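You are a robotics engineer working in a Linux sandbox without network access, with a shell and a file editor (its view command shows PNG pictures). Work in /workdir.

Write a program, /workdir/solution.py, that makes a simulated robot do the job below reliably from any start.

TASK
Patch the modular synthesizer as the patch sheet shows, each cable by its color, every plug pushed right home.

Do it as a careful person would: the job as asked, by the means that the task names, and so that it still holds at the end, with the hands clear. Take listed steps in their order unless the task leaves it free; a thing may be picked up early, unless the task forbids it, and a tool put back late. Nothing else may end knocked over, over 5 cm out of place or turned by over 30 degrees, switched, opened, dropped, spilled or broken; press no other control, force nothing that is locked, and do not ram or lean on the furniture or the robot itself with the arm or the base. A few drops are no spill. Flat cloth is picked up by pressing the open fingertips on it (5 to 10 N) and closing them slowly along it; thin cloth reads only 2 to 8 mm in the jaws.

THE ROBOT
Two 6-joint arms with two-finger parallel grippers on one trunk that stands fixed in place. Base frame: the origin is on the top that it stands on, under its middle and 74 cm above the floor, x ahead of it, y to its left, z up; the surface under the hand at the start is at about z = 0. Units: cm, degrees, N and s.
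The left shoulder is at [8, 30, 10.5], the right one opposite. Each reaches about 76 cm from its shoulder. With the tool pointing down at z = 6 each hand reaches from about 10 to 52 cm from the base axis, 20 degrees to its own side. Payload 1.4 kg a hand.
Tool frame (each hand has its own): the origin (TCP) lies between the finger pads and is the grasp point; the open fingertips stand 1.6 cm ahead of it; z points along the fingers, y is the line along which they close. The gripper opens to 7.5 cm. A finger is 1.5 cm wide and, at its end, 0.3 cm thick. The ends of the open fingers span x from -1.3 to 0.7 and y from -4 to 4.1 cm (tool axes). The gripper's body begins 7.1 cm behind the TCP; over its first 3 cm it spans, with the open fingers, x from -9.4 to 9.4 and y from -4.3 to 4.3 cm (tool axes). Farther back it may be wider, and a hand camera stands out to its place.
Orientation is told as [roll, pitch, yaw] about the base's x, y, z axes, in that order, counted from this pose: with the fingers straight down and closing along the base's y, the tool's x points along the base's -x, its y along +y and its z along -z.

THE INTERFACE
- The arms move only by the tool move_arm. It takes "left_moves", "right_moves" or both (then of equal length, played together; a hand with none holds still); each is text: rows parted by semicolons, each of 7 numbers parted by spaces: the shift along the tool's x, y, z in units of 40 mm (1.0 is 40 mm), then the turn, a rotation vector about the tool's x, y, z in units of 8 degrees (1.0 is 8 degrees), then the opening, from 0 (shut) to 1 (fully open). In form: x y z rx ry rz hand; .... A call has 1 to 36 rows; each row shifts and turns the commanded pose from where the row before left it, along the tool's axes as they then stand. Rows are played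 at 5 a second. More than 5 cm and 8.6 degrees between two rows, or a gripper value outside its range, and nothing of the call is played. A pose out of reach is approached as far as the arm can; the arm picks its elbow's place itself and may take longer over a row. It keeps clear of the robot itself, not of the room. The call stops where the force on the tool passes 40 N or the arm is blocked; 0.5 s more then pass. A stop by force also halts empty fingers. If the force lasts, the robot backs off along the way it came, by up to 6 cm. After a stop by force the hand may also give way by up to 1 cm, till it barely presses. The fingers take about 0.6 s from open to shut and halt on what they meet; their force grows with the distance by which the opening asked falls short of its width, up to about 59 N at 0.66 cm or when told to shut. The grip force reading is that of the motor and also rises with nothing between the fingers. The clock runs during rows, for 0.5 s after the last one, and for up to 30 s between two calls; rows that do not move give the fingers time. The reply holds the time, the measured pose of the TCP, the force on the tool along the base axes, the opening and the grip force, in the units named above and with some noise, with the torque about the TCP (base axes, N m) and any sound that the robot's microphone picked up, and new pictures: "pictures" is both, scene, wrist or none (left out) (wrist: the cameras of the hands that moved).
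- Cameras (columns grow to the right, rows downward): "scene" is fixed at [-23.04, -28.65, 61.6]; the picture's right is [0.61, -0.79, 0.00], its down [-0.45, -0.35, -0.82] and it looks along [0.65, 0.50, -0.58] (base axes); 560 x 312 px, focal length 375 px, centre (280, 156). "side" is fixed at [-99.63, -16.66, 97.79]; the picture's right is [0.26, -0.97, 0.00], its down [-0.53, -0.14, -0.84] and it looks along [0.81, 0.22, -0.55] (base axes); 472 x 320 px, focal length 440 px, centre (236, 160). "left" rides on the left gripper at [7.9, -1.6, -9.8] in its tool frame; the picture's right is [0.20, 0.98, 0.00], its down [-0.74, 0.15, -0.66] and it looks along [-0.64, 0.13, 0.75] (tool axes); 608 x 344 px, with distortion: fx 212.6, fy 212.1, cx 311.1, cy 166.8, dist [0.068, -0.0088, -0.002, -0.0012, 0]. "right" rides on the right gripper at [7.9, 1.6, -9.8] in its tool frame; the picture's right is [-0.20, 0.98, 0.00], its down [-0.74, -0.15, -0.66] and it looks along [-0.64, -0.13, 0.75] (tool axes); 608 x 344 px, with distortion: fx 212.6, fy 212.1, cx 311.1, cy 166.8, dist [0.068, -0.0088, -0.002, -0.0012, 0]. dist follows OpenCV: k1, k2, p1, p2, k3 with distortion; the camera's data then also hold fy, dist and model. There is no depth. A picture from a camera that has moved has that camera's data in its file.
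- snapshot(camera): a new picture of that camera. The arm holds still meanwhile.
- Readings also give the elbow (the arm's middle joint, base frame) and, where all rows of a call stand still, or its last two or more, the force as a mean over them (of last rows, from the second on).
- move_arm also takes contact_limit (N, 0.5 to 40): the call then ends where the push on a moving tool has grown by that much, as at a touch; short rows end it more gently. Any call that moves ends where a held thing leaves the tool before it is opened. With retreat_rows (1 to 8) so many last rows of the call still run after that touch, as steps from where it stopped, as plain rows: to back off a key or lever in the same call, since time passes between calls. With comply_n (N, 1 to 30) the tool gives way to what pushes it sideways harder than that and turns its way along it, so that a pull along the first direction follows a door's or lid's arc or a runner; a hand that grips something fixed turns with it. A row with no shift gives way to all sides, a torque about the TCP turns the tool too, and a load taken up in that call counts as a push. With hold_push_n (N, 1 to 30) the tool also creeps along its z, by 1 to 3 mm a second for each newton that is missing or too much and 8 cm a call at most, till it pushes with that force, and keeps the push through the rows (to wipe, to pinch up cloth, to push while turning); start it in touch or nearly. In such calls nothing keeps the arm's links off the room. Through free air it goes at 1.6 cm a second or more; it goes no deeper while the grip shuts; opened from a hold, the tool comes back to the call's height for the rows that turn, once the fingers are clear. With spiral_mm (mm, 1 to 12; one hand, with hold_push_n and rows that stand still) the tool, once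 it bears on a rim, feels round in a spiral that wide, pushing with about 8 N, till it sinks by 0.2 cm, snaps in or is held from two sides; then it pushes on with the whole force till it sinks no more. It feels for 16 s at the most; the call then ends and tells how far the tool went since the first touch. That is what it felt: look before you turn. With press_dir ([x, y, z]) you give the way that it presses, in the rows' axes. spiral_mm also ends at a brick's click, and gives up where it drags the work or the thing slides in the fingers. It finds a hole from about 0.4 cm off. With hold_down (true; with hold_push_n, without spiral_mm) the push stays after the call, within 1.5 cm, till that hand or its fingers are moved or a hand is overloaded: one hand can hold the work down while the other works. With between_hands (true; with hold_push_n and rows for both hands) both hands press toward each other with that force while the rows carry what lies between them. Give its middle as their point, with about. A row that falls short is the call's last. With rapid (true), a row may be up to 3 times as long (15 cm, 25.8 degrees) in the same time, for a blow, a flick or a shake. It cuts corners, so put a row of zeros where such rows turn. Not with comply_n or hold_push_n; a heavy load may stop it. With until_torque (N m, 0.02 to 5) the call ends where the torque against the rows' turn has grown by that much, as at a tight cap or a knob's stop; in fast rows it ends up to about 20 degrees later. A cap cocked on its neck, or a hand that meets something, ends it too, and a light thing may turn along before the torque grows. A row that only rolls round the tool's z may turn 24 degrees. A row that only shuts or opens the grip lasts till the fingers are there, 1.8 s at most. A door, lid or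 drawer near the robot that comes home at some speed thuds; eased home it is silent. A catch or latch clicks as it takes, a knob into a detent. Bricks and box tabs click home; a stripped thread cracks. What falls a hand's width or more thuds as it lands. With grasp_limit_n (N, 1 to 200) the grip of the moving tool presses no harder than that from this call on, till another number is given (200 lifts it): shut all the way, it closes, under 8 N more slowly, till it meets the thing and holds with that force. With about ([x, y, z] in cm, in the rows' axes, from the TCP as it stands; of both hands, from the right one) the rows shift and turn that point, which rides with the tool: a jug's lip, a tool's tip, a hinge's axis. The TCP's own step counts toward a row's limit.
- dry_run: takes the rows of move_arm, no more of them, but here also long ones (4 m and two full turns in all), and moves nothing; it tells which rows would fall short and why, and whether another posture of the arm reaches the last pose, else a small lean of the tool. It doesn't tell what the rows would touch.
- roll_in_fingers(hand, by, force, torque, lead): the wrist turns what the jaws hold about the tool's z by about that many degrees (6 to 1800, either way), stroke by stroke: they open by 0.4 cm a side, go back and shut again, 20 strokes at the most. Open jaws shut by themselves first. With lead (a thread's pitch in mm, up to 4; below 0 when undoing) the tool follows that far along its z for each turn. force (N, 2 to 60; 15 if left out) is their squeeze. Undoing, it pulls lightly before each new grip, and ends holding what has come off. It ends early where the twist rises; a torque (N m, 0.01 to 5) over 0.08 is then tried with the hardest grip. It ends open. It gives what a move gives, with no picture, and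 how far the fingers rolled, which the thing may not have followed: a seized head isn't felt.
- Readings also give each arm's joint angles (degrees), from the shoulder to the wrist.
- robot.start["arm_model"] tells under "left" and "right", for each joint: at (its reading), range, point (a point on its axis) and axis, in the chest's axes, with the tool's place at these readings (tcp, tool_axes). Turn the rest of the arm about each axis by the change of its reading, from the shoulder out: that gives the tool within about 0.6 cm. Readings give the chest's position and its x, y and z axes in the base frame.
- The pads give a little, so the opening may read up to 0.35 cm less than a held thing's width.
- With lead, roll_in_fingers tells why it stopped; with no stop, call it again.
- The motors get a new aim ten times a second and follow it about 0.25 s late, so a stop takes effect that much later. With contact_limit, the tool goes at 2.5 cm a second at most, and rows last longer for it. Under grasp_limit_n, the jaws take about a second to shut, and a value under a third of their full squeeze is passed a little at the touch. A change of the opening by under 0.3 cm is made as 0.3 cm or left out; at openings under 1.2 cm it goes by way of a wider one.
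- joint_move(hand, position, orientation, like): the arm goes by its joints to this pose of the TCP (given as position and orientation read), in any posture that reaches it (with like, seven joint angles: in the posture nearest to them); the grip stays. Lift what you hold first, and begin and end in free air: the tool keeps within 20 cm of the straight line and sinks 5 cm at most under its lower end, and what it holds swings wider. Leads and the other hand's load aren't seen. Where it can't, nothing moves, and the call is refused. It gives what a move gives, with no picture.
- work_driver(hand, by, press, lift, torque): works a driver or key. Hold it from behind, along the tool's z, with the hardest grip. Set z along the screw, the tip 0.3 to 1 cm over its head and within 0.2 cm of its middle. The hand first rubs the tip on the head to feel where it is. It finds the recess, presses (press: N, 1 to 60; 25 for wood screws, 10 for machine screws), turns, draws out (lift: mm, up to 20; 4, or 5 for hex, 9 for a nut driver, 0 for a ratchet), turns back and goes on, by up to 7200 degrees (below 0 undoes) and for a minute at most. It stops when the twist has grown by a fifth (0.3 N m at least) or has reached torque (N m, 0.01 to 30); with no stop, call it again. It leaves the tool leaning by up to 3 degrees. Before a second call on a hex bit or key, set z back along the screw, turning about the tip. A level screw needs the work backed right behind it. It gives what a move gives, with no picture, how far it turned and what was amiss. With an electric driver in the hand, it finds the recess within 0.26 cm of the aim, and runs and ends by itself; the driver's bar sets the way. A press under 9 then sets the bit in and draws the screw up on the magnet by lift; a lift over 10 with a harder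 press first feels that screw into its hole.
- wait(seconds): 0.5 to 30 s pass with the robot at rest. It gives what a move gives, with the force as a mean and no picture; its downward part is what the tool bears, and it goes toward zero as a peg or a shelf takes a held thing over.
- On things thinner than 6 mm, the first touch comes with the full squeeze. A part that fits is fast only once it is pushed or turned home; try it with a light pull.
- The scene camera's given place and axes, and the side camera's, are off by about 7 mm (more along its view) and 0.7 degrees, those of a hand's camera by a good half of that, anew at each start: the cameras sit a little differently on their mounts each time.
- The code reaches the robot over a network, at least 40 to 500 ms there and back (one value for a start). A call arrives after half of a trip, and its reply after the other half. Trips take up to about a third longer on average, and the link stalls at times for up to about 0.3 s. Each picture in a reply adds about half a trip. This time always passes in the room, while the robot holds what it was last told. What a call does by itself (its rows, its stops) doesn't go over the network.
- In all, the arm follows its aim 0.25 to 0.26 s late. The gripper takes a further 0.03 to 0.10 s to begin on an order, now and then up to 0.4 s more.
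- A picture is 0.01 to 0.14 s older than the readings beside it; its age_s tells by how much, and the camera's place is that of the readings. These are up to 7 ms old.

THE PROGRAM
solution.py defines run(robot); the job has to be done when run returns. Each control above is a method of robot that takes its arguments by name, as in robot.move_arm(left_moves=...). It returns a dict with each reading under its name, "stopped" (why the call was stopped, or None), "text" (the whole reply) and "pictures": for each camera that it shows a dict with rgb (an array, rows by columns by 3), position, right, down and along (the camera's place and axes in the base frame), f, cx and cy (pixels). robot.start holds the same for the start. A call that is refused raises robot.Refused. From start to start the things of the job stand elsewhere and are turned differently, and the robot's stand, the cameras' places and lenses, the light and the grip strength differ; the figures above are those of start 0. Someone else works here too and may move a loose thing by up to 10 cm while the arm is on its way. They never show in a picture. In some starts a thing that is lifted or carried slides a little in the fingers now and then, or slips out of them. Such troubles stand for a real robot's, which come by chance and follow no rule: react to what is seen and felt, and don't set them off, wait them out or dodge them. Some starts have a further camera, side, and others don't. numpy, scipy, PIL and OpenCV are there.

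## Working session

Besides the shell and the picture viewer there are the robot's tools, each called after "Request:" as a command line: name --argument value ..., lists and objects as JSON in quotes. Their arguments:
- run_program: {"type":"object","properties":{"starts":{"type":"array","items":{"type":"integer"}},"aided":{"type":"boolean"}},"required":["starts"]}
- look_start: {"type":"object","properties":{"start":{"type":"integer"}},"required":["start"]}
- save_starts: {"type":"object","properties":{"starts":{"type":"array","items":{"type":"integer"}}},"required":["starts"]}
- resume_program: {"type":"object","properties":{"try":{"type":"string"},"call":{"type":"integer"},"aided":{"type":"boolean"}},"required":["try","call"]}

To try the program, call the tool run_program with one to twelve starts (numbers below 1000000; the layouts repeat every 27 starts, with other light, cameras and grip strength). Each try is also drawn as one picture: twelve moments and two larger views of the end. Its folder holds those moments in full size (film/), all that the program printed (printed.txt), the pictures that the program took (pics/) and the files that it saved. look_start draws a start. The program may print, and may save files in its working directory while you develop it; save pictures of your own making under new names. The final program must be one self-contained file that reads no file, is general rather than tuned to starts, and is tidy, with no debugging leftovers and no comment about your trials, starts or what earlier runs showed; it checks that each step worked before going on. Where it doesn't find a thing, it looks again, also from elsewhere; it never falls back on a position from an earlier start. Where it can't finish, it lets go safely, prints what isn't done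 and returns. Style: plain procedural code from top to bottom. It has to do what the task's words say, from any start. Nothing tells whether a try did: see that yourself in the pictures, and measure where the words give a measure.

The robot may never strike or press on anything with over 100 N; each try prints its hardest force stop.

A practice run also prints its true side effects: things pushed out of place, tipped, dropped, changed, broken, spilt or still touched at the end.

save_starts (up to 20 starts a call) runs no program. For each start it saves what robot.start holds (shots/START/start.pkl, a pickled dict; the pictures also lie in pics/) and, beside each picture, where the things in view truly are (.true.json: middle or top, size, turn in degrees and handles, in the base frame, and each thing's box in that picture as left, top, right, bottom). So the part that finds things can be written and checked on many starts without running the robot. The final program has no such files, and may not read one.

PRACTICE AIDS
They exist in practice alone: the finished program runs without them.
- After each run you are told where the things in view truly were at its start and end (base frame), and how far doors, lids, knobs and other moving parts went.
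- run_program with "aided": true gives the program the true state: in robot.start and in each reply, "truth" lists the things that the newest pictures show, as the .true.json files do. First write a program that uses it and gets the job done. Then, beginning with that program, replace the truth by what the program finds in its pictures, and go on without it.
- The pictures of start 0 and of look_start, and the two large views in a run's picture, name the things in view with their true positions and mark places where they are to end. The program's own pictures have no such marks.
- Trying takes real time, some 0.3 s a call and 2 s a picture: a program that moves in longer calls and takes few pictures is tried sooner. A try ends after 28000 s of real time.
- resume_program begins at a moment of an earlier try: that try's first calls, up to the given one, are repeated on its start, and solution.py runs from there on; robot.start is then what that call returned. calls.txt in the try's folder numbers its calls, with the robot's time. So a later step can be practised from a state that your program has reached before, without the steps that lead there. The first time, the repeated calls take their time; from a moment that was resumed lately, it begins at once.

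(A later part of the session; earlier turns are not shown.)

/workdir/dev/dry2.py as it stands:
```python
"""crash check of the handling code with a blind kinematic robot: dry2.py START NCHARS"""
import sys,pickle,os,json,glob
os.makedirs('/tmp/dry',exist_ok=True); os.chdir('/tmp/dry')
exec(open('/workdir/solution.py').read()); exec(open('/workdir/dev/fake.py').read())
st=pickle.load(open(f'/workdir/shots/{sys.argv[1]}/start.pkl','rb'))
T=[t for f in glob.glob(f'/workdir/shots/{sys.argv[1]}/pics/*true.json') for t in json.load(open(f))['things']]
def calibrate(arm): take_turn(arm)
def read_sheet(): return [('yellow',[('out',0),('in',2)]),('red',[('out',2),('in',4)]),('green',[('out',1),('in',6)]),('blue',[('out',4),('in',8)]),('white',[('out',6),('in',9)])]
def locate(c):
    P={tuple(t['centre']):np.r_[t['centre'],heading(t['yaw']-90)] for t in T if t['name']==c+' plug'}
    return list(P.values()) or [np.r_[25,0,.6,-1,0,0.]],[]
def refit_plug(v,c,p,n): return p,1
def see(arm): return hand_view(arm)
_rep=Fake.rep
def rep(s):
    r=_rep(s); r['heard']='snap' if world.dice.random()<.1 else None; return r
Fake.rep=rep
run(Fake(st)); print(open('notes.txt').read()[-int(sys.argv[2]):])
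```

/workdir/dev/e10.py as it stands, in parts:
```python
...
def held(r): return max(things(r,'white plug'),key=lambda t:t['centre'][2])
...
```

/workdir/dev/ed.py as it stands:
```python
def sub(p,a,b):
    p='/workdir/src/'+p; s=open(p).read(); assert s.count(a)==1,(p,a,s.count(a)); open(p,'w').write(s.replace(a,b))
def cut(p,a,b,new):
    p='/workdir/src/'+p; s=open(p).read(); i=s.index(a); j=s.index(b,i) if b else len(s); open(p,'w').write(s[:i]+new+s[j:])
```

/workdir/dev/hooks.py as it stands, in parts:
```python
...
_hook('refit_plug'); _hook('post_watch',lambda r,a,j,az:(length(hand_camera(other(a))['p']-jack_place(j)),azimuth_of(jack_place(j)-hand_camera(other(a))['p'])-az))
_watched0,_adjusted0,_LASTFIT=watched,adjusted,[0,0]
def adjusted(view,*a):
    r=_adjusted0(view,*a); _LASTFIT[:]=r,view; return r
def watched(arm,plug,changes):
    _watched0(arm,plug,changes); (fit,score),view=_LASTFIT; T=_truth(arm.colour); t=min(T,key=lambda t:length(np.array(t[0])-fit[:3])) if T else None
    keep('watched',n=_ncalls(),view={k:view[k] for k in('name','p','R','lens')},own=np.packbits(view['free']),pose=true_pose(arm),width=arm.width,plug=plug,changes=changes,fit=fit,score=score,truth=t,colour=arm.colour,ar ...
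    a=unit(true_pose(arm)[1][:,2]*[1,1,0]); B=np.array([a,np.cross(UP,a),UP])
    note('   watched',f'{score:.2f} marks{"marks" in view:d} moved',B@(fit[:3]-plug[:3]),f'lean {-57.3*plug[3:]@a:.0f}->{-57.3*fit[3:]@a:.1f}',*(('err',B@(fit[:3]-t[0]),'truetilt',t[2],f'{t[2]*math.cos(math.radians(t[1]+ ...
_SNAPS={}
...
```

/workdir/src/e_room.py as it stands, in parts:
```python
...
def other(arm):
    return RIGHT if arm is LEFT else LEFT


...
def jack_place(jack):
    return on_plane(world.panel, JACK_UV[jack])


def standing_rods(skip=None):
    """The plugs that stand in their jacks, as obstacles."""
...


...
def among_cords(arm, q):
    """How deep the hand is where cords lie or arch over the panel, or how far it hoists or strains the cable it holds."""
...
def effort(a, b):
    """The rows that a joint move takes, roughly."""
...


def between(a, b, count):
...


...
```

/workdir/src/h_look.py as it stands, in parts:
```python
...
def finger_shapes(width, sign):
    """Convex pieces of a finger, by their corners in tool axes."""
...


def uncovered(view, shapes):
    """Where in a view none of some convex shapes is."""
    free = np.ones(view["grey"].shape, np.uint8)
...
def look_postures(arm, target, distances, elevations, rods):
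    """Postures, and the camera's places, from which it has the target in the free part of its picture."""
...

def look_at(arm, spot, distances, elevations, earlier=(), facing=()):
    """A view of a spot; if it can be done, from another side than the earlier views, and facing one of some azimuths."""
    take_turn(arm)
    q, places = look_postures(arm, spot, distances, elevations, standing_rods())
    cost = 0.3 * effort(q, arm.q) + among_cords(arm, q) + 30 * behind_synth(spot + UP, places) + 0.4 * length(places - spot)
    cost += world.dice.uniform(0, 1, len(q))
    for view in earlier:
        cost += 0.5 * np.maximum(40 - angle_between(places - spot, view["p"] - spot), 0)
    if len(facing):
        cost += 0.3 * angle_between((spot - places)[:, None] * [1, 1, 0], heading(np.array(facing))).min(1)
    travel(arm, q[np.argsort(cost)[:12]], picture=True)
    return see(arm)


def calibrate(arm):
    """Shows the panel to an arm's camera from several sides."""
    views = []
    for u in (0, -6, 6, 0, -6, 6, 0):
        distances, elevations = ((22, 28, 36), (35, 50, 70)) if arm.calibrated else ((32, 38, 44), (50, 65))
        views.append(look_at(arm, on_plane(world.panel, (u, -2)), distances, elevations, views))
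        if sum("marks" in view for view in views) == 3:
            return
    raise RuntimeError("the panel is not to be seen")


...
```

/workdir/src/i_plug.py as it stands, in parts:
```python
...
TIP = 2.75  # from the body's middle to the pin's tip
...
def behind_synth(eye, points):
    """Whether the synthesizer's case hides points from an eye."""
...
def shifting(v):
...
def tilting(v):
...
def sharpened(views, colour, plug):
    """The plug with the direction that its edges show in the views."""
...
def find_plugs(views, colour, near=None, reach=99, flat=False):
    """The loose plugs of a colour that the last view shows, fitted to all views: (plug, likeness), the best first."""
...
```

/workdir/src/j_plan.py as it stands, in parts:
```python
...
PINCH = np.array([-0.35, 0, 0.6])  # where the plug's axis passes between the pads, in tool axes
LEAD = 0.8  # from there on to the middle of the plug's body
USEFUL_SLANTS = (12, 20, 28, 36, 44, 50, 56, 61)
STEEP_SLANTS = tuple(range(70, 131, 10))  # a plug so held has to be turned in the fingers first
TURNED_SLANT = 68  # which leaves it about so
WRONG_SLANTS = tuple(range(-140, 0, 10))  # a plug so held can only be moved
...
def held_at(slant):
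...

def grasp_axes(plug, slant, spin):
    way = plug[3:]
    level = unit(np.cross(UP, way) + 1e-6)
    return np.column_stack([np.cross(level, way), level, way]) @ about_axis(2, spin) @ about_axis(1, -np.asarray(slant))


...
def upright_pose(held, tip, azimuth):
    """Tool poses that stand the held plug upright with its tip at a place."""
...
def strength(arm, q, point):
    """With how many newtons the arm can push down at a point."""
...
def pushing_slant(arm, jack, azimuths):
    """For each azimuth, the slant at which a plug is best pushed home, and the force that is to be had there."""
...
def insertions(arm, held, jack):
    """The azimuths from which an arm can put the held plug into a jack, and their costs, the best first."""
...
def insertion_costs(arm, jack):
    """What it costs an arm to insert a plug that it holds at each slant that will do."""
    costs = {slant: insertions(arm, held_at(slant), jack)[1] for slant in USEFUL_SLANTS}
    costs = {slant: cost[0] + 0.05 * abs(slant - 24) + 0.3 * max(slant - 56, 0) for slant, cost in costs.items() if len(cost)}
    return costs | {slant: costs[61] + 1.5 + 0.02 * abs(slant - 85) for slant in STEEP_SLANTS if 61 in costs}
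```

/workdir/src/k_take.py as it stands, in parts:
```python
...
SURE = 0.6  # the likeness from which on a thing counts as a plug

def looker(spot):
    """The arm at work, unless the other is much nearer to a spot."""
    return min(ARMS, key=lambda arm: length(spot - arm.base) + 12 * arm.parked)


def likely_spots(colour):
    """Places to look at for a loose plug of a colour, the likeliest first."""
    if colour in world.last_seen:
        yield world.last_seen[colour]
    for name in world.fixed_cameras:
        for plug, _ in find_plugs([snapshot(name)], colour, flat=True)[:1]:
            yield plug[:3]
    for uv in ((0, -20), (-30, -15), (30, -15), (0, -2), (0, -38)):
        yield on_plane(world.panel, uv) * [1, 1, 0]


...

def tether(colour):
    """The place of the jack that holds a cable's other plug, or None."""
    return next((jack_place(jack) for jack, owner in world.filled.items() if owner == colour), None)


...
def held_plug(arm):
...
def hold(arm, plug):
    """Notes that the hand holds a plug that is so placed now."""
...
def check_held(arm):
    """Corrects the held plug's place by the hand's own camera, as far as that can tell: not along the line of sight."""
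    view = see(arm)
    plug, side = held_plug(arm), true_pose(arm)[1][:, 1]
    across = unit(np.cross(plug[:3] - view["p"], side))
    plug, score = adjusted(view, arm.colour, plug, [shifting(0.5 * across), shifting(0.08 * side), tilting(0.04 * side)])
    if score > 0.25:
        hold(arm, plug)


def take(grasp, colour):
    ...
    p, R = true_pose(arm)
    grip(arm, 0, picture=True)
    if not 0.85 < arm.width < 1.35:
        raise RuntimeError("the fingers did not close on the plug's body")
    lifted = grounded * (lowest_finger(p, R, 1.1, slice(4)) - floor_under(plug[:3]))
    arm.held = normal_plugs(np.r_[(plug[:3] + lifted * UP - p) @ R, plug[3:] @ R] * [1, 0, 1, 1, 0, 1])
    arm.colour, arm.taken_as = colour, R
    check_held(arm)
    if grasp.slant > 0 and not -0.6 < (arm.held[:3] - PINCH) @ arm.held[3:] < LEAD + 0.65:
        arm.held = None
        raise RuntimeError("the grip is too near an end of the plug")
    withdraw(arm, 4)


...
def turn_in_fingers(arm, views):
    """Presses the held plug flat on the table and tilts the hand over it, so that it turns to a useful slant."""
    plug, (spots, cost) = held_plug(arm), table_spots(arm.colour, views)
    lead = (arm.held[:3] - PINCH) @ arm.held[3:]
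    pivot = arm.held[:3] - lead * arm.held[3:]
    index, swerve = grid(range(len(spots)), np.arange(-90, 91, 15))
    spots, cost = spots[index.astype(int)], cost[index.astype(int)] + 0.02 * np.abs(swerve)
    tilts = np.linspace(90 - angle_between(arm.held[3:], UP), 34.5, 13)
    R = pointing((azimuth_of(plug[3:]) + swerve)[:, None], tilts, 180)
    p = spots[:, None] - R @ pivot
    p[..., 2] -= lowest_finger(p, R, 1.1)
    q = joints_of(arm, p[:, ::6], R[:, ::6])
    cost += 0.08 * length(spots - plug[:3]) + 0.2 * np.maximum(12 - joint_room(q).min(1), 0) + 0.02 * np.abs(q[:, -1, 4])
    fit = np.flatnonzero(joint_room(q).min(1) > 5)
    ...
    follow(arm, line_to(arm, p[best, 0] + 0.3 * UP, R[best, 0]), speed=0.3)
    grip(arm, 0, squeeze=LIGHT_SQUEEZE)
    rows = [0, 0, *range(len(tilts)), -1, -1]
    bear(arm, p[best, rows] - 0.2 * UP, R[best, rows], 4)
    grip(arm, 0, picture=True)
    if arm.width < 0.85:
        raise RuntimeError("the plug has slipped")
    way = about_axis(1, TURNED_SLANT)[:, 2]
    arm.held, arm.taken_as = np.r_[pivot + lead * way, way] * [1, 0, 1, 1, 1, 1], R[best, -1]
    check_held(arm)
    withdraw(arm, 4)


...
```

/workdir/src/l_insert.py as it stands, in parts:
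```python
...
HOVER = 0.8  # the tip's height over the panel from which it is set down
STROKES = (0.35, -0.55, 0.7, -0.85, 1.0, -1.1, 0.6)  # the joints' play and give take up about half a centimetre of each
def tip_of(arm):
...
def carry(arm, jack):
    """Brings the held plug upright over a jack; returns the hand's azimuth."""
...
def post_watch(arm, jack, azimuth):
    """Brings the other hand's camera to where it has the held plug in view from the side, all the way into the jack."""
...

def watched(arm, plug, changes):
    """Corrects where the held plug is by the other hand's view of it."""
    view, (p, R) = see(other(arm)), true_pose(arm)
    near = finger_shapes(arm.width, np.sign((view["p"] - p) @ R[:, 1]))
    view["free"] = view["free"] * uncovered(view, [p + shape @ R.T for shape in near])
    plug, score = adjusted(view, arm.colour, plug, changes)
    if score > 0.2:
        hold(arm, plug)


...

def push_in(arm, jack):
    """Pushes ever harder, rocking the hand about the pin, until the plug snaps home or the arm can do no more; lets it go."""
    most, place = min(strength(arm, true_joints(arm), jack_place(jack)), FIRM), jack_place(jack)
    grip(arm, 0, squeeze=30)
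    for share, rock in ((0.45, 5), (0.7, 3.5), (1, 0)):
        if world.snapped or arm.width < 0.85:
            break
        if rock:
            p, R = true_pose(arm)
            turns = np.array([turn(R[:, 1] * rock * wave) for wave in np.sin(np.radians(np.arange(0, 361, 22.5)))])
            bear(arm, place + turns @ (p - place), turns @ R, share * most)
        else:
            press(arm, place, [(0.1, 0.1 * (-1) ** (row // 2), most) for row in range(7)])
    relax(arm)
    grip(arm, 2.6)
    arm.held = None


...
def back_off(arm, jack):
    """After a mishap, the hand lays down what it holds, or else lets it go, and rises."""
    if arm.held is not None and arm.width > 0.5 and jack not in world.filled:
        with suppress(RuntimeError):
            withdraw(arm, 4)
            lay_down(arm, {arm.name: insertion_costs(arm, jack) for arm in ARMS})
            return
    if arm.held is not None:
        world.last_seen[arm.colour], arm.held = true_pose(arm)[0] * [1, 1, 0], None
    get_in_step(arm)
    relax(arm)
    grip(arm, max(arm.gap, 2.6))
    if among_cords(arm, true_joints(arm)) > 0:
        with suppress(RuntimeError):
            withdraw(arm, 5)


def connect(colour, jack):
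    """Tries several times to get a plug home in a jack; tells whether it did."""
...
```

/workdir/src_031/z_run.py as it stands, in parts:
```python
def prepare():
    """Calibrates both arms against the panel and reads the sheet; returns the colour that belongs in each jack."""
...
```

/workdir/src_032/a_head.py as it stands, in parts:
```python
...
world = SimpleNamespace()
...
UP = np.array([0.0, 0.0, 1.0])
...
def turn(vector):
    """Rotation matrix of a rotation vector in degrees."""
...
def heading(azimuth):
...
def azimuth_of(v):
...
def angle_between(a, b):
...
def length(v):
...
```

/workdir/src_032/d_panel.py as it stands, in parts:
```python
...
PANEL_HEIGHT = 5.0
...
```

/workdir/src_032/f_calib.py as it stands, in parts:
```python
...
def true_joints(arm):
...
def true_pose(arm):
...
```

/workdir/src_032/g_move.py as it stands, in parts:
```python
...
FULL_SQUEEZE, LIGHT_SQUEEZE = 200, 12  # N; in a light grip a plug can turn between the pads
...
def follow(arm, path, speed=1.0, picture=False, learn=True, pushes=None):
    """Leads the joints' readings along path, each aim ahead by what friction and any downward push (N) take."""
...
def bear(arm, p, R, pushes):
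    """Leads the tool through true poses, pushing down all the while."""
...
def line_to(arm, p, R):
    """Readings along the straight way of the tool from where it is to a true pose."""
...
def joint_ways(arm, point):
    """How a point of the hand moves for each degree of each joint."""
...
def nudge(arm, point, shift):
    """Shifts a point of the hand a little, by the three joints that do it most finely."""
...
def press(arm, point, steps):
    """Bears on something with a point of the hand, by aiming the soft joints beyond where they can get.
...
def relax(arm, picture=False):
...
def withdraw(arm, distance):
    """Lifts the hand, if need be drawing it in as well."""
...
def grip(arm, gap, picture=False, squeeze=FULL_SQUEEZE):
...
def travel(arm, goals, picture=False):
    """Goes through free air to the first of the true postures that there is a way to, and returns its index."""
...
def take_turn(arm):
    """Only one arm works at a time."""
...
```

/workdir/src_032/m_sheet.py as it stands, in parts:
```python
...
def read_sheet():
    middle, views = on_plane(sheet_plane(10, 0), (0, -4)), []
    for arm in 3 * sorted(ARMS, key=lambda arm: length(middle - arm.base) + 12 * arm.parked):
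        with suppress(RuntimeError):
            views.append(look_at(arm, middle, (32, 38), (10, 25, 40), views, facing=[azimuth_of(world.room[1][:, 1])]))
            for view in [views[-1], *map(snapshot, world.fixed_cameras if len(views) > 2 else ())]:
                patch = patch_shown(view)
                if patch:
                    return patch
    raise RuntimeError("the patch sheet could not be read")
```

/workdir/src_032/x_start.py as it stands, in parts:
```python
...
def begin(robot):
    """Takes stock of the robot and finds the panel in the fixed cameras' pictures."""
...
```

```bash
cd /workdir && python3 - <<'E'
import sys; sys.path.insert(0,'dev')
from ed import *
sub('k_take.py','[shifting(0.5 * across), shifting(0.08 * side), tilting(0.04 * side)]','[shifting(0.5 * across), shifting(0.08 * side)]')
sub('k_take.py','* [1, 0, 1, 1, 1, 1], R[best, -1]',', R[best, -1]')
sub('k_take.py','way] , R[best','way], R[best')
sub('k_take.py','''    if grasp.slant > 0 and not -0.6 < (arm.held[:3] - PINCH) @ arm.held[3:] < LEAD + 0.65:''','''    if grasp.slant > 0 and not -0.7 < lead_of(arm.held) < 1.45:''')
sub('k_take.py','''    lead = (arm.held[:3] - PINCH) @ arm.held[3:]
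    pivot = arm.held[:3] - lead * arm.held[3:]
''','''    lead, pivot = lead_of(arm.held), pivot_of(arm.held)
''')
sub('j_plan.py','LEAD = 0.8 ','LEAD = 0.5 ')
sub('j_plan.py','TURNED_SLANT = 68 ','TURNED_SLANT = 66 ')
sub('j_plan.py','''def grasp_axes(''','''def slant_of(held):
    return math.degrees(math.atan2(held[3], held[5]))


def lead_of(held):
    return (held[:3] - PINCH) @ held[3:]


def pivot_of(held):
    """The point of the tool about which a held plug turns between the pads."""
    return held[:3] - lead_of(held) * held[3:]


def grasp_axes(''')
cut('j_plan.py','    costs = {slant: insertions(arm, held_at(slant), jack)[1] for',None,'''    costs = {slant: insertions(arm, held_at(slant), jack)[1] for slant in (*USEFUL_SLANTS, TURNED_SLANT)}
    costs = {slant: cost[0] + 0.05 * abs(slant - 24) + 0.2 * max(slant - 56, 0) for slant, cost in costs.items() if len(cost)}
    return costs | {slant: costs[TURNED_SLANT] + 1 + 0.02 * abs(slant - 85) for slant in STEEP_SLANTS if TURNED_SLANT in costs}


''')
# looking with whichever arm can
cut('h_look.py','def look_at','def calibrate','''def look_at(arms, spot, distances, elevations, earlier=(), facing=()):
    """A view of a spot by the first of some arms that can take one.

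    If it can be done, it is from another side than the earlier views, and faces one of some azimuths.
    """
    for arm in arms:
        q, places = look_postures(arm, spot, distances, elevations, standing_rods())
        if len(q):
            break
    cost = 0.3 * effort(q, arm.q) + among_cords(arm, q) + 30 * behind_synth(spot + UP, places) + 0.4 * length(places - spot)
    cost += world.dice.uniform(0, 1, len(q))
    for view in earlier:
        cost += 0.5 * np.maximum(40 - angle_between(places - spot, view["p"] - spot), 0)
    if len(facing):
        cost += 0.3 * angle_between((spot - places)[:, None] * [1, 1, 0], heading(np.array(facing))).min(1)
    take_turn(arm)
    travel(arm, q[np.argsort(cost)[:12]], picture=True)
    return see(arm)


def handiest(spot):
    """The arms, first the one at work, unless the other is much nearer to a spot."""
    return sorted(ARMS, key=lambda arm: length(spot - arm.base) + 12 * arm.parked)


''')
sub('h_look.py','look_at(arm, on_plane','look_at([arm], on_plane')
sub('m_sheet.py','3 * sorted(ARMS, key=lambda arm: length(middle - arm.base) + 12 * arm.parked)','3 * handiest(middle)')
sub('m_sheet.py','look_at(arm, middle','look_at([arm], middle')
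cut('k_take.py','def looker','def likely_spots','')
cut('k_take.py','def locate','def tether','''def plugs_near(spot, colour):
    """The loose plugs of a colour that are found by looking at a spot, each seen from two sides, and these two views."""
    views = [look_at(handiest(spot), spot, (24, 30, 38), (50, 70, 88))]
    for _ in range(3):
        found = find_plugs(views[-2:], colour)
        if len(views) > 1 and found and found[0][1] > SURE:
            return [sharpened(views[-2:], colour, plug) for plug, score in found if score > SURE], views[-2:]
        found = found or find_plugs(views[-1:], colour)
        if not found:
            break
        spot, way = found[0][0][:3], azimuth_of(found[0][0][3:])
        views.append(look_at(handiest(spot), spot, (18, 23, 29), (30, 42, 55), views[-2:], (way - 90, way + 90)))
    return [], []


def locate(colour):
    for spot in likely_spots(colour):
        with suppress(RuntimeError):
            plugs, views = plugs_near(spot, colour)
            if plugs:
                world.last_seen[colour] = plugs[0][:3]
                return plugs, views
    return [], []


''')
cut('l_insert.py','def watched','def push_in','''def watch_held(arm, azimuth, doubt):
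    """Corrects the held plug's place and lean, which are off by about doubt, by the other hand's view of it."""
    view, (p, R), ahead = see(other(arm)), true_pose(arm), heading(azimuth)
    near = finger_shapes(arm.width, np.sign((view["p"] - p) @ R[:, 1]))
    view["free"] = view["free"] * uncovered(view, [p + shape @ R.T for shape in near])
    shifts = doubt * ahead, 0.15 * heading(azimuth + 90), (doubt - 0.2) * UP
    plug, score = adjusted(view, arm.colour, held_plug(arm), [*map(shifting, shifts), tilting(0.4 * doubt * ahead)])
    if score > 0.15:
        hold(arm, plug)


def set_down(arm, target, azimuth, rub, upright=True):
    """Sets the tip down on the panel and maybe rubs it sideways, so that it drops into a hole nearby."""
    hover = HOVER if rub else 2 * HOVER
    R = upright_pose(arm.held, target, azimuth)[1] if upright else true_pose(arm)[1]
    follow(arm, line_to(arm, target + UP * hover - R @ (arm.held[:3] + TIP * arm.held[3:]), R), speed=0.3)
    watch_held(arm, azimuth, 0.2)
    for _ in range(3):
        tip = tip_of(arm)
        fall = joint_ways(arm, tip)[1]
        miss = target + fall * hover / fall[2] - tip
        if length(miss - fall * miss[2] / fall[2]) > (0.08 if rub else 0.4) or abs(miss[2]) > 0.4:
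            nudge(arm, tip, miss)
    sink = tip_of(arm)[2] - target[2] + (0.35 if rub else 0.7)
    steps = [(sink * share, 0, 0.7) for share in np.linspace(0.3, 1, 4 if rub else 7)] + [(sink, 0, 2.5 if rub else 1.5)] * 2
    if rub:
        steps += [(sink, stroke, 2.5) for stroke in STROKES for _ in range(3)] + [(sink, 0, push) for push in (2.5, 5, 6, 6, 6)]
    if not press(arm, tip_of(arm), steps) or arm.width < 0.85:
        raise RuntimeError("the plug has slipped")
    relax(arm)


def swing_up(arm, azimuth, tilt, push):
    """While the tip stays where it is pushed down, the hand turns to a tilt over the lightly held plug and sets it upright."""
    (p, R), tip, pivot = true_pose(arm), tip_of(arm), pivot_of(arm.held)
    turns = np.linspace(0, angle_between(R[:, 2], -UP) - tilt, 10)
    axes = np.array([turn(heading(azimuth + 90) * angle) @ R for angle in turns])
    places = between(p + R @ pivot, tip + UP * (TIP + lead_of(arm.held)), len(turns))
    bear(arm, places - axes @ pivot, axes, push)
    relax(arm)
    hold(arm, np.r_[tip + TIP * UP, -UP])


def insert(arm, jack):
    """Finds a jack with the tip of the held plug; returns the hand's azimuth."""
    azimuth, place = carry(arm, jack), jack_place(jack)
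    see(arm)
    post_watch(arm, jack, azimuth)
    watch_held(arm, azimuth, 0.4)
    for squeeze in (LIGHT_SQUEEZE, LIGHT_SQUEEZE / 2):
        if slant_of(arm.held) > 64:
            set_down(arm, place + heading(azimuth + 90), azimuth, rub=False, upright=False)
            grip(arm, 0, squeeze=squeeze)
            swing_up(arm, azimuth, 52, 3)
            grip(arm, 0)
            watch_held(arm, azimuth, 0.4)
    azimuth = min(insertions(arm, arm.held, jack)[0], key=lambda option: abs(option - azimuth), default=None)
    if azimuth is None:
        raise RuntimeError("the plug sits awkwardly in the fingers")
    set_down(arm, place + heading(azimuth + 90), azimuth, rub=False)
    for offset in (0, 0, 0.15, -0.15, 0.3, -0.3):
        hold(arm, held_plug(arm) + shifting((PANEL_HEIGHT - tip_of(arm)[2]) * UP))
        watch_held(arm, azimuth, 0.2)
        set_down(arm, place + (offset - 0.1) * heading(azimuth), azimuth, rub=True)
        miss = tip_of(arm) - place
        if miss[2] < -0.2 and length(miss[:2]) < 0.5:
            world.filled[jack] = arm.colour
            return azimuth
    raise RuntimeError("the plug did not find the jack")


def stand_up(arm, jack, azimuth):
    """Works the pin into the mouth of the jack, then brings the hand above the plug, where the arm can push harder."""
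    grip(arm, 0, squeeze=LIGHT_SQUEEZE)
    p, R = true_pose(arm)
    sways = 0.2 * np.sin(np.radians(np.arange(0, 721, 45)))
    most = min(0.9 * strength(arm, true_joints(arm), p), 12)
    bear(arm, p + sways[:, None] * heading(azimuth), R, np.linspace(6, most, len(sways)))
    relax(arm)
    hold(arm, np.r_[tip_of(arm) + TIP * UP, -UP])
    swing_up(arm, azimuth, pushing_slant(arm, jack, np.array([azimuth]))[0][0], 4)


''')
sub('l_insert.py','''            withdraw(arm, 4)
            lay_down''','''            withdraw(arm, 4)
            take_turn(arm)
            lay_down''')
s=open('dev/hooks.py').read()
s=s.replace('_watched0,_adjusted0,_LASTFIT=watched,adjusted,[0,0]','_watched0,_adjusted0,_LASTFIT=watch_held,adjusted,[0,0,0,0]').replace('_LASTFIT[:]=r,view;','_LASTFIT[:]=r,view,a[1],a[2];')
s=s.replace('def watched(arm,plug,changes):\n    _watched0(arm,plug,changes); (fit,score),view=_LASTFIT;','def watch_held(arm,az,d):\n    _watched0(arm,az,d); (fit,score),view,plug,changes=_LASTFIT;')
s=s.replace(""",f'{t[2]*math.cos(math.radians(t[1]+90-azimuth_of(a))):.0f}') if t else ()))""",""") if t else ()),f'slant {slant_of(arm.held):.0f} lead {lead_of(arm.held):.1f}')""")
open('dev/hooks.py','w').write(s)
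E
cat > dev/x1.py <<'E'
def run(robot):
    begin(robot); wanted=prepare()
    for jack,colour in list(wanted.items())[:10]:
        connect(colour,jack)
E
python3 dev/build.py src/z_run.py dev/hooks.py && time python3 dev/dry2.py 4 500 | cut -c1-200
```

```text
1903 lines
cpu 12 calls 350
43 t858] heard snap
[343 t859]    watched 0.30 marks0 moved [ 0.9  -0.25 -0.38] lean -0->30.0 slant 79 lead -4.7
[343 t859] insert [left [in 9]] RAISED the plug sits awkwardly in the fingers
[343 t859] plug_in [white [in 9]] RAISED the plug sits awkwardly in the fingers
[345 t865] park [right] -> None
[349 t875] lay_down [left dict] -> None [21.5 30.5  0.6] []
[349 t875] back_off [left [in 9]] -> None
[349 t875] connect [white [in 9]] -> True
[350 t875] heard snap
[350 t882] park [left] -> None

real	0m12.699s
user	0m12.212s
sys	0m0.316s
```

Request:
run_program --starts '[2,3,6,8]' --aided true

```text
start 2: the program ran to its end; ended at 4912 s after 1364 calls; force stops 2, the hardest at 42 N; side effects: none; picture: runs/035_start2/film.png
truly, at the start (base frame, cm): yellow patch cable middle [29.4, -9.0, 1.9]; yellow plug middle [24.5, 0.5, 0.6], turned -111.0 degrees; yellow plug middle [23.2, -3.0, 0.6], turned -110.0 degrees; red patch cable middle [28.5, 22.2, 0.3]; red plug middle [17.2, 22.2, 0.6], turned -80.0 degrees; red plug middle [17.8, 18.4, 0.6], turned -80.0 degrees; green patch cable middle [28.1, 8.6, 0.3]; green plug middle [15.5, 11.0, 0.6], turned -92.0 degrees; green plug middle [15.3, 7.2, 0.6], turned -92.0 degrees; blue patch cable middle [23.9, -52.7, 0.3]; blue plug middle [13.7, -47.7, 0.6], turned -106.0 degrees; blue plug middle [12.6, -51.4, 0.6], turned -106.0 degrees; white patch cable middle [26.6, -41.2, 0.3]; white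 plug middle [15.7, -38.6, 0.6], turned -67.0 degrees; white plug middle [17.2, -42.1, 0.6], turned -67.0 degrees; modular synthesizer middle [38.2, -20.7, 3.2], turned -86.0 degrees
truly, at the end (base frame, cm): yellow patch cable middle [39.2, -3.5, 12.7]; yellow plug middle [36.9, -11.3, 6.2], turned -140.0 degrees; yellow plug middle [32.4, -4.0, 6.2], turned -41.0 degrees; red patch cable middle [37.4, -19.7, 8.4]; red plug middle [37.4, -18.9, 6.2], turned -81.0 degrees; red plug middle [33.0, -11.6, 6.2], turned -97.0 degrees; green patch cable middle [38.5, -16.8, 9.1]; green plug middle [32.7, -7.6, 6.2], turned -80.0 degrees; green plug middle [37.9, -26.5, 6.2], turned 39.0 degrees; blue patch cable middle [41.6, -25.0, 10.3]; blue plug middle [33.5, -19.2, 6.2], turned -78.0 degrees; blue plug middle [38.4, -34.1, 6.2], turned -45.0 degrees; white patch cable middle [41.5, -30.8, 10.8]; white plug middle [34.0, -26.7, 6.2], turned -55.0 degrees; white plug middle [35.9, -27.2, 7.2], turned -76.0 degrees
Not done: the white plug in input 2 of the AMPLIFIER.
cpu 296 calls 1364

start 3: the program ran to its end; ended at 2614 s after 1108 calls; force stops 0; side effects: none; picture: runs/035_start3/film.png
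truly, at the start (base frame, cm): yellow patch cable middle [28.2, -4.9, 0.3]; yellow plug middle [18.9, -9.6, 0.6], turned -72.0 degrees; yellow plug middle [20.1, -13.2, 0.6], turned -72.0 degrees; red patch cable middle [17.0, 20.9, 0.3]; red plug middle [8.0, 14.0, 0.6], turned -43.0 degrees; red plug middle [10.8, 11.5, 0.6], turned -43.0 degrees; green patch cable middle [17.6, 5.2, 0.3]; green plug middle [8.5, -3.8, 0.6], turned -37.0 degrees; green plug middle [11.6, -6.1, 0.6], turned -37.0 degrees; blue patch cable middle [55.0, -47.9, 0.3]; blue plug middle [44.6, -52.5, 0.6], turned -57.0 degrees; blue plug middle [46.7, -55.6, 0.6], turned -57.0 degrees; white patch cable middle [51.8, -39.2, 0.3]; white plug middle [41.7, -42.6, 0.6], turned -24.0 degrees; white plug middle [45.2, -44.2, 0.6], turned -24.0 degrees; modular synthesizer middle [46.2, -18.6, 3.2], turned -41.0 degrees
truly, at the end (base frame, cm): yellow patch cable middle [37.7, -6.6, 10.2]; yellow plug middle [38.7, -12.9, 6.2], turned -80.0 degrees; yellow plug middle [30.4, -10.9, 6.2], turned -67.0 degrees; red patch cable middle [42.4, -11.3, 9.0]; red plug middle [44.5, -17.8, 6.2], turned 139.0 degrees; red plug middle [36.2, -15.8, 6.2], turned -71.0 degrees; green patch cable middle [44.4, -11.8, 10.2]; green plug middle [50.3, -22.7, 6.2], turned 66.0 degrees; green plug middle [33.2, -13.2, 6.2], turned -61.0 degrees; blue patch cable middle [52.3, -22.7, 8.9]; blue plug middle [42.0, -20.8, 6.2], turned -44.0 degrees; blue plug middle [56.1, -27.7, 6.2], turned -31.0 degrees; white patch cable middle [56.5, -24.8, 10.0]; white plug middle [58.8, -30.1, 6.2], turned -49.0 degrees; white plug middle [47.8, -25.7, 6.2], turned -89.0 degrees
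cpu 122 calls 1108

start 6: the program ran to its end; ended at 4176 s after 1635 calls; force stops 14, the hardest at 51 N; side effects: md case tipped; md case on the floor; md red a on the floor; md red b on the floor; md blue a on the floor; md blue b on the floor; picture: runs/035_start6/film.png
truly, at the start (base frame, cm): yellow patch cable middle [23.8, -10.0, 0.3]; yellow plug middle [14.7, -13.8, 0.6], turned -82.0 degrees; yellow plug middle [15.3, -17.6, 0.6], turned -82.0 degrees; red patch cable middle [10.5, -2.2, 0.3]; red plug middle [3.6, -10.4, 0.6], turned -44.0 degrees; red plug middle [6.4, -13.0, 0.6], turned -44.0 degrees; green patch cable middle [22.9, 8.7, 0.3]; green plug middle [14.1, -0.5, 0.6], turned -35.0 degrees; green plug middle [17.2, -2.7, 0.6], turned -35.0 degrees; blue patch cable middle [51.8, -44.0, 0.3]; blue plug middle [40.8, -46.6, 0.6], turned -67.0 degrees; blue plug middle [42.3, -50.1, 0.6], turned -67.0 degrees; white patch cable middle [55.7, -37.4, 0.4]; white plug middle [45.7, -39.1, 0.6], turned -24.0 degrees; white plug middle [49.2, -40.7, 0.6], turned -24.0 degrees; patch sheet middle [59.4, -1.9, 13.3], turned -46.0 degrees
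truly, at the end (base frame, cm): yellow patch cable middle [47.2, -41.4, 0.8]; yellow plug middle [54.0, -42.8, 1.2], turned -122.0 degrees; yellow plug middle [44.7, -30.2, 0.6], turned -147.0 degrees; green patch cable middle [50.8, -23.9, 3.0]; green plug middle [41.9, -24.0, 1.1], turned 138.0 degrees; green plug middle [42.8, -30.8, 0.9], turned 40.0 degrees; white patch cable middle [49.9, -20.3, 0.7]; white plug middle [39.3, -20.6, 0.6], turned 45.0 degrees; white plug middle [48.0, -25.0, 0.6], turned 92.0 degrees
Not done: the green plug in input 1 of the ENVELOPE.
Not done: the blue plug in output 1 of the FILTER.
Not done: the blue plug in input 1 of the AMPLIFIER.
Not done: the white plug in output 1 of the ENVELOPE.
Not done: the white plug in input 2 of the AMPLIFIER.
cpu 226 calls 1635

start 8: the program ran to its end; ended at 2274 s after 919 calls; force stops 1, the hardest at 53 N; side effects: none; picture: runs/035_start8/film.png
truly, at the start (base frame, cm): yellow patch cable middle [53.4, 14.4, 0.3]; yellow plug middle [42.9, 18.4, 0.6], turned -104.0 degrees; yellow plug middle [42.0, 14.7, 0.6], turned -104.0 degrees; red patch cable middle [53.3, 36.3, 0.3]; red plug middle [42.4, 33.4, 0.6], turned -65.0 degrees; red plug middle [44.0, 29.9, 0.6], turned -65.0 degrees; green patch cable middle [40.8, 27.2, 0.3]; green plug middle [27.8, 27.6, 0.6], turned -69.0 degrees; green plug middle [29.1, 24.1, 0.6], turned -69.0 degrees; blue patch cable middle [35.3, -40.6, 0.3]; blue plug middle [25.0, -35.9, 0.6], turned -105.0 degrees; blue plug middle [24.0, -39.5, 0.6], turned -105.0 degrees; white patch cable middle [34.6, -29.4, 0.3]; white plug middle [27.5, -20.3, 0.6], turned -114.0 degrees; white plug middle [26.0, -23.7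, 0.6], turned -114.0 degrees; modular synthesizer middle [46.6, -11.0, 3.2], turned -99.0 degrees
truly, at the end (base frame, cm): yellow patch cable middle [51.6, 4.1, 8.1]; yellow plug middle [44.9, 6.4, 6.2], turned -135.0 degrees; red patch cable middle [48.2, -0.7, 9.3]; green patch cable middle [52.0, -7.6, 10.3]; green plug middle [45.5, -16.7, 6.2], turned -125.0 degrees; blue patch cable middle [49.8, -14.8, 11.0]; blue plug middle [42.7, -8.6, 6.2], turned -60.0 degrees; blue plug middle [44.3, -24.2, 6.2], turned 23.0 degrees; white patch cable middle [44.7, -24.1, 8.4]; white plug middle [43.8, -27.7, 6.2], turned -60.0 degrees; white plug middle [41.6, -16.1, 6.2], turned -78.0 degrees
cpu 100 calls 919
```

```bash
cd /workdir; cp -r src src_035
N=22 python3 dev/s.py 035
```

```text
035_start2 t=4912 calls=1364 ok: y:out0/3 y:in2/3 r:out2/1 r:in4/3 g:out1/1 g:in6/1 b:out4/1 b:in8/1 [553]REFUSED w:out6/2
  [269-342] g:in6 160s Rs90t0w1.08 p7 X  the plug did not find the jack
  [352-374] g:in6 82s Rs90t5w1.08 [374]force X  the arm was stopped
  [380-397] g:in6 63s Rs50t32! X  the fingers did not close on the plug's body
  [470-480] b:in8 37s Rs36t35! X  the grip is too near an end of the plug
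  [483-540] b:in8 128s Rs50t31w1.08 p6 X  the plug did not find the jack
  [591-633] w:out6 125s Rs56t34w1.08 p4 X  a pose is out of reach
  [641-690] w:out6 115s Rs56t34w1.08 p2 rg X  the fingers found no plug in the jack
  [696-702] w:out6 17s rg X  the fingers found no plug in the jack
  [758-799] w:in9 198s [762]out of reach [778]out of reach rg X  the fingers found no plug in the jack
  [802-852] w:in9 266s rg X  the fingers found no plug in the jack
     x1 more
  [905-957] w:in9 252s [934]out of reach rg X  the fingers found no plug in the jack
  [960-1004] w:in9 232s rg X  the fingers found no plug in the jack
     x2 more
  [1101-1146] w:in9 224s [1109]body [1111]REFUSED rg X  the fingers found no plug in the jack
  [1149-1202] w:in9 282s rg X  the fingers found no plug in the jack
     x3 more
035_start3 t=2614 calls=1108 ok: y:out0/3 y:in2/1 r:out2/2 r:in4/3 g:out1/1 g:in6/5 b:out4/1 b:in8/1 w:out6/5 w:in9/2
  [117-159] r:out2 106s Rs90t0w1.1 p1 X  the plug sits awkwardly in the fingers
  [310-396] g:in6 201s Rs56t34w1.09 p8 X  the plug did not find the jack
  [475-512] b:out4 78s Rs90t0w1.09 p1 X  the plug sits awkwardly in the fingers
  [552-632] b:in8 174s Rs80t9w1.1 p7 X  the plug did not find the jack
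  [640-714] b:in8 150s Rs80t4w1.1 p7 X  the plug did not find the jack
  [759-815] w:out6 120s Rs90t0w1.1 p2 rg X  the fingers found no plug in the jack
  [820-825] w:out6 12s rg X  the fingers found no plug in the jack
  [828-905] w:out6 180s Rs56t34w1.09 p6 rg X  the fingers found no plug in the jack
  [910-917] w:out6 15s rg X  the fingers found no plug in the jack
  [920-960] w:out6 94s Rs110t20w1.08 p1 X  the plug sits awkwardly in the fingers
035_start6 t=4176 calls=1635 ok: y:out0/7 y:in2/3 r:out2/1 r:in4/3 g:out1/1
  [21-93] y:out0 161s Rs56t34w1.08 p7 X  the plug did not find the jack
  [101-109] y:out0 20s [109]body Rs50t32! X  the arm was stopped
  [115-124] y:out0 20s [124]body Rs50t33! X  the arm was stopped
  [130-180] y:out0 88s [131]REFUSED [132]body [134]REFUSED [135]body [137]REFUSED [138]body [139]REFUSED [140]body [141]REFUSED Rs56t34w1.08 p3 X  a pose is out of reach
  [417-490] g:out1 160s Rs90t0w1.11 p7 X  the plug did not find the jack
  [531-538] g:in6 23s Rs61t7! X  the fingers did not close on the plug's body
  [541-554] g:in6 46s [544]blocked [548]heard thud [554]force X  the arm was stopped
  [557-558] g:in6 3s [558]force X  the arm was stopped
     x3 more
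  [573-580] b:out4 21s Rs56t34! X  the plug is not where it was
  [582-604] b:out4 63s [585]blocked [589]heard pop [590]force [603]force rg X  the fingers found no plug in the jack
  [608-644] b:out4 129s rg X  the fingers found no plug in the jack
  [647-675] b:out4 92s [672]heard pop rg X  the fingers found no plug in the jack
  [678-687] b:out4 26s Rs56t34! X  the fingers did not close on the plug's body
  [690-698] b:out4 21s Rs80t10! X  the fingers did not close on the plug's body
  [701-708] b:in8 18s Rs61t25! X  the fingers did not close on the plug's body
  [711-754] b:in8 107s Rs56t34w1.09 p2 rg X  the fingers found no plug in the jack
  [760-765] b:in8 17s rg X  the fingers found no plug in the jack
  [768-795] b:in8 73s Rs90t6w1.09 p0 X  the plug sits awkwardly in the fingers
  [804-840] b:in8 101s Rs90t0w1.09 p0 X  the plug sits awkwardly in the fingers
  [849-861] b:in8 37s Rs90t27w1.11 [861]force X  the arm was stopped
  [867-911] w:out6 103s Rs61t32w1.11 p2 rg X  the fingers found no plug in the jack
  [917-925] w:out6 19s rg X  the fingers found no plug in the jack
035_start8 t=2274 calls=919 ok: y:out0/1 y:in2/3 r:out2/1 r:in4/1 g:out1/1 g:in6/2 b:out4/1 b:in8/1 w:out6/1 w:in9/1
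  [15-23] y:out0 29s Ls90t1! X  the fingers did not close on the plug's body
  [26-61] y:out0 75s Ls90t0w1.08 p1 X  the plug sits awkwardly in the fingers
  [158-237] r:out2 164s Ls90t0w1.07 p7 X  the plug did not find the jack
  [281-292] r:in4 38s Rs20t34! X  the fingers did not close on the plug's body
  [295-362] r:in4 158s Rs56t11w1.09 p7 X  the plug did not find the jack
  [403-467] g:out1 144s Ls56t29w1.07 p6 X  the plug did not find the jack
  [506-513] g:in6 32s Rs130t40! X  the plug is not where it was
  [516-524] g:in6 38s Rs120t30! X  the plug is not where it was
  [527-602] g:in6 174s Rs90t7w1.07 p7 X  the plug did not find the jack
  [610-679] g:in6 143s Rs90t0w1.08 p7 X  the plug did not find the jack
  [796-841] w:out6 111s Rs90t0w1.05 [841]force p4 X  the arm was stopped
```

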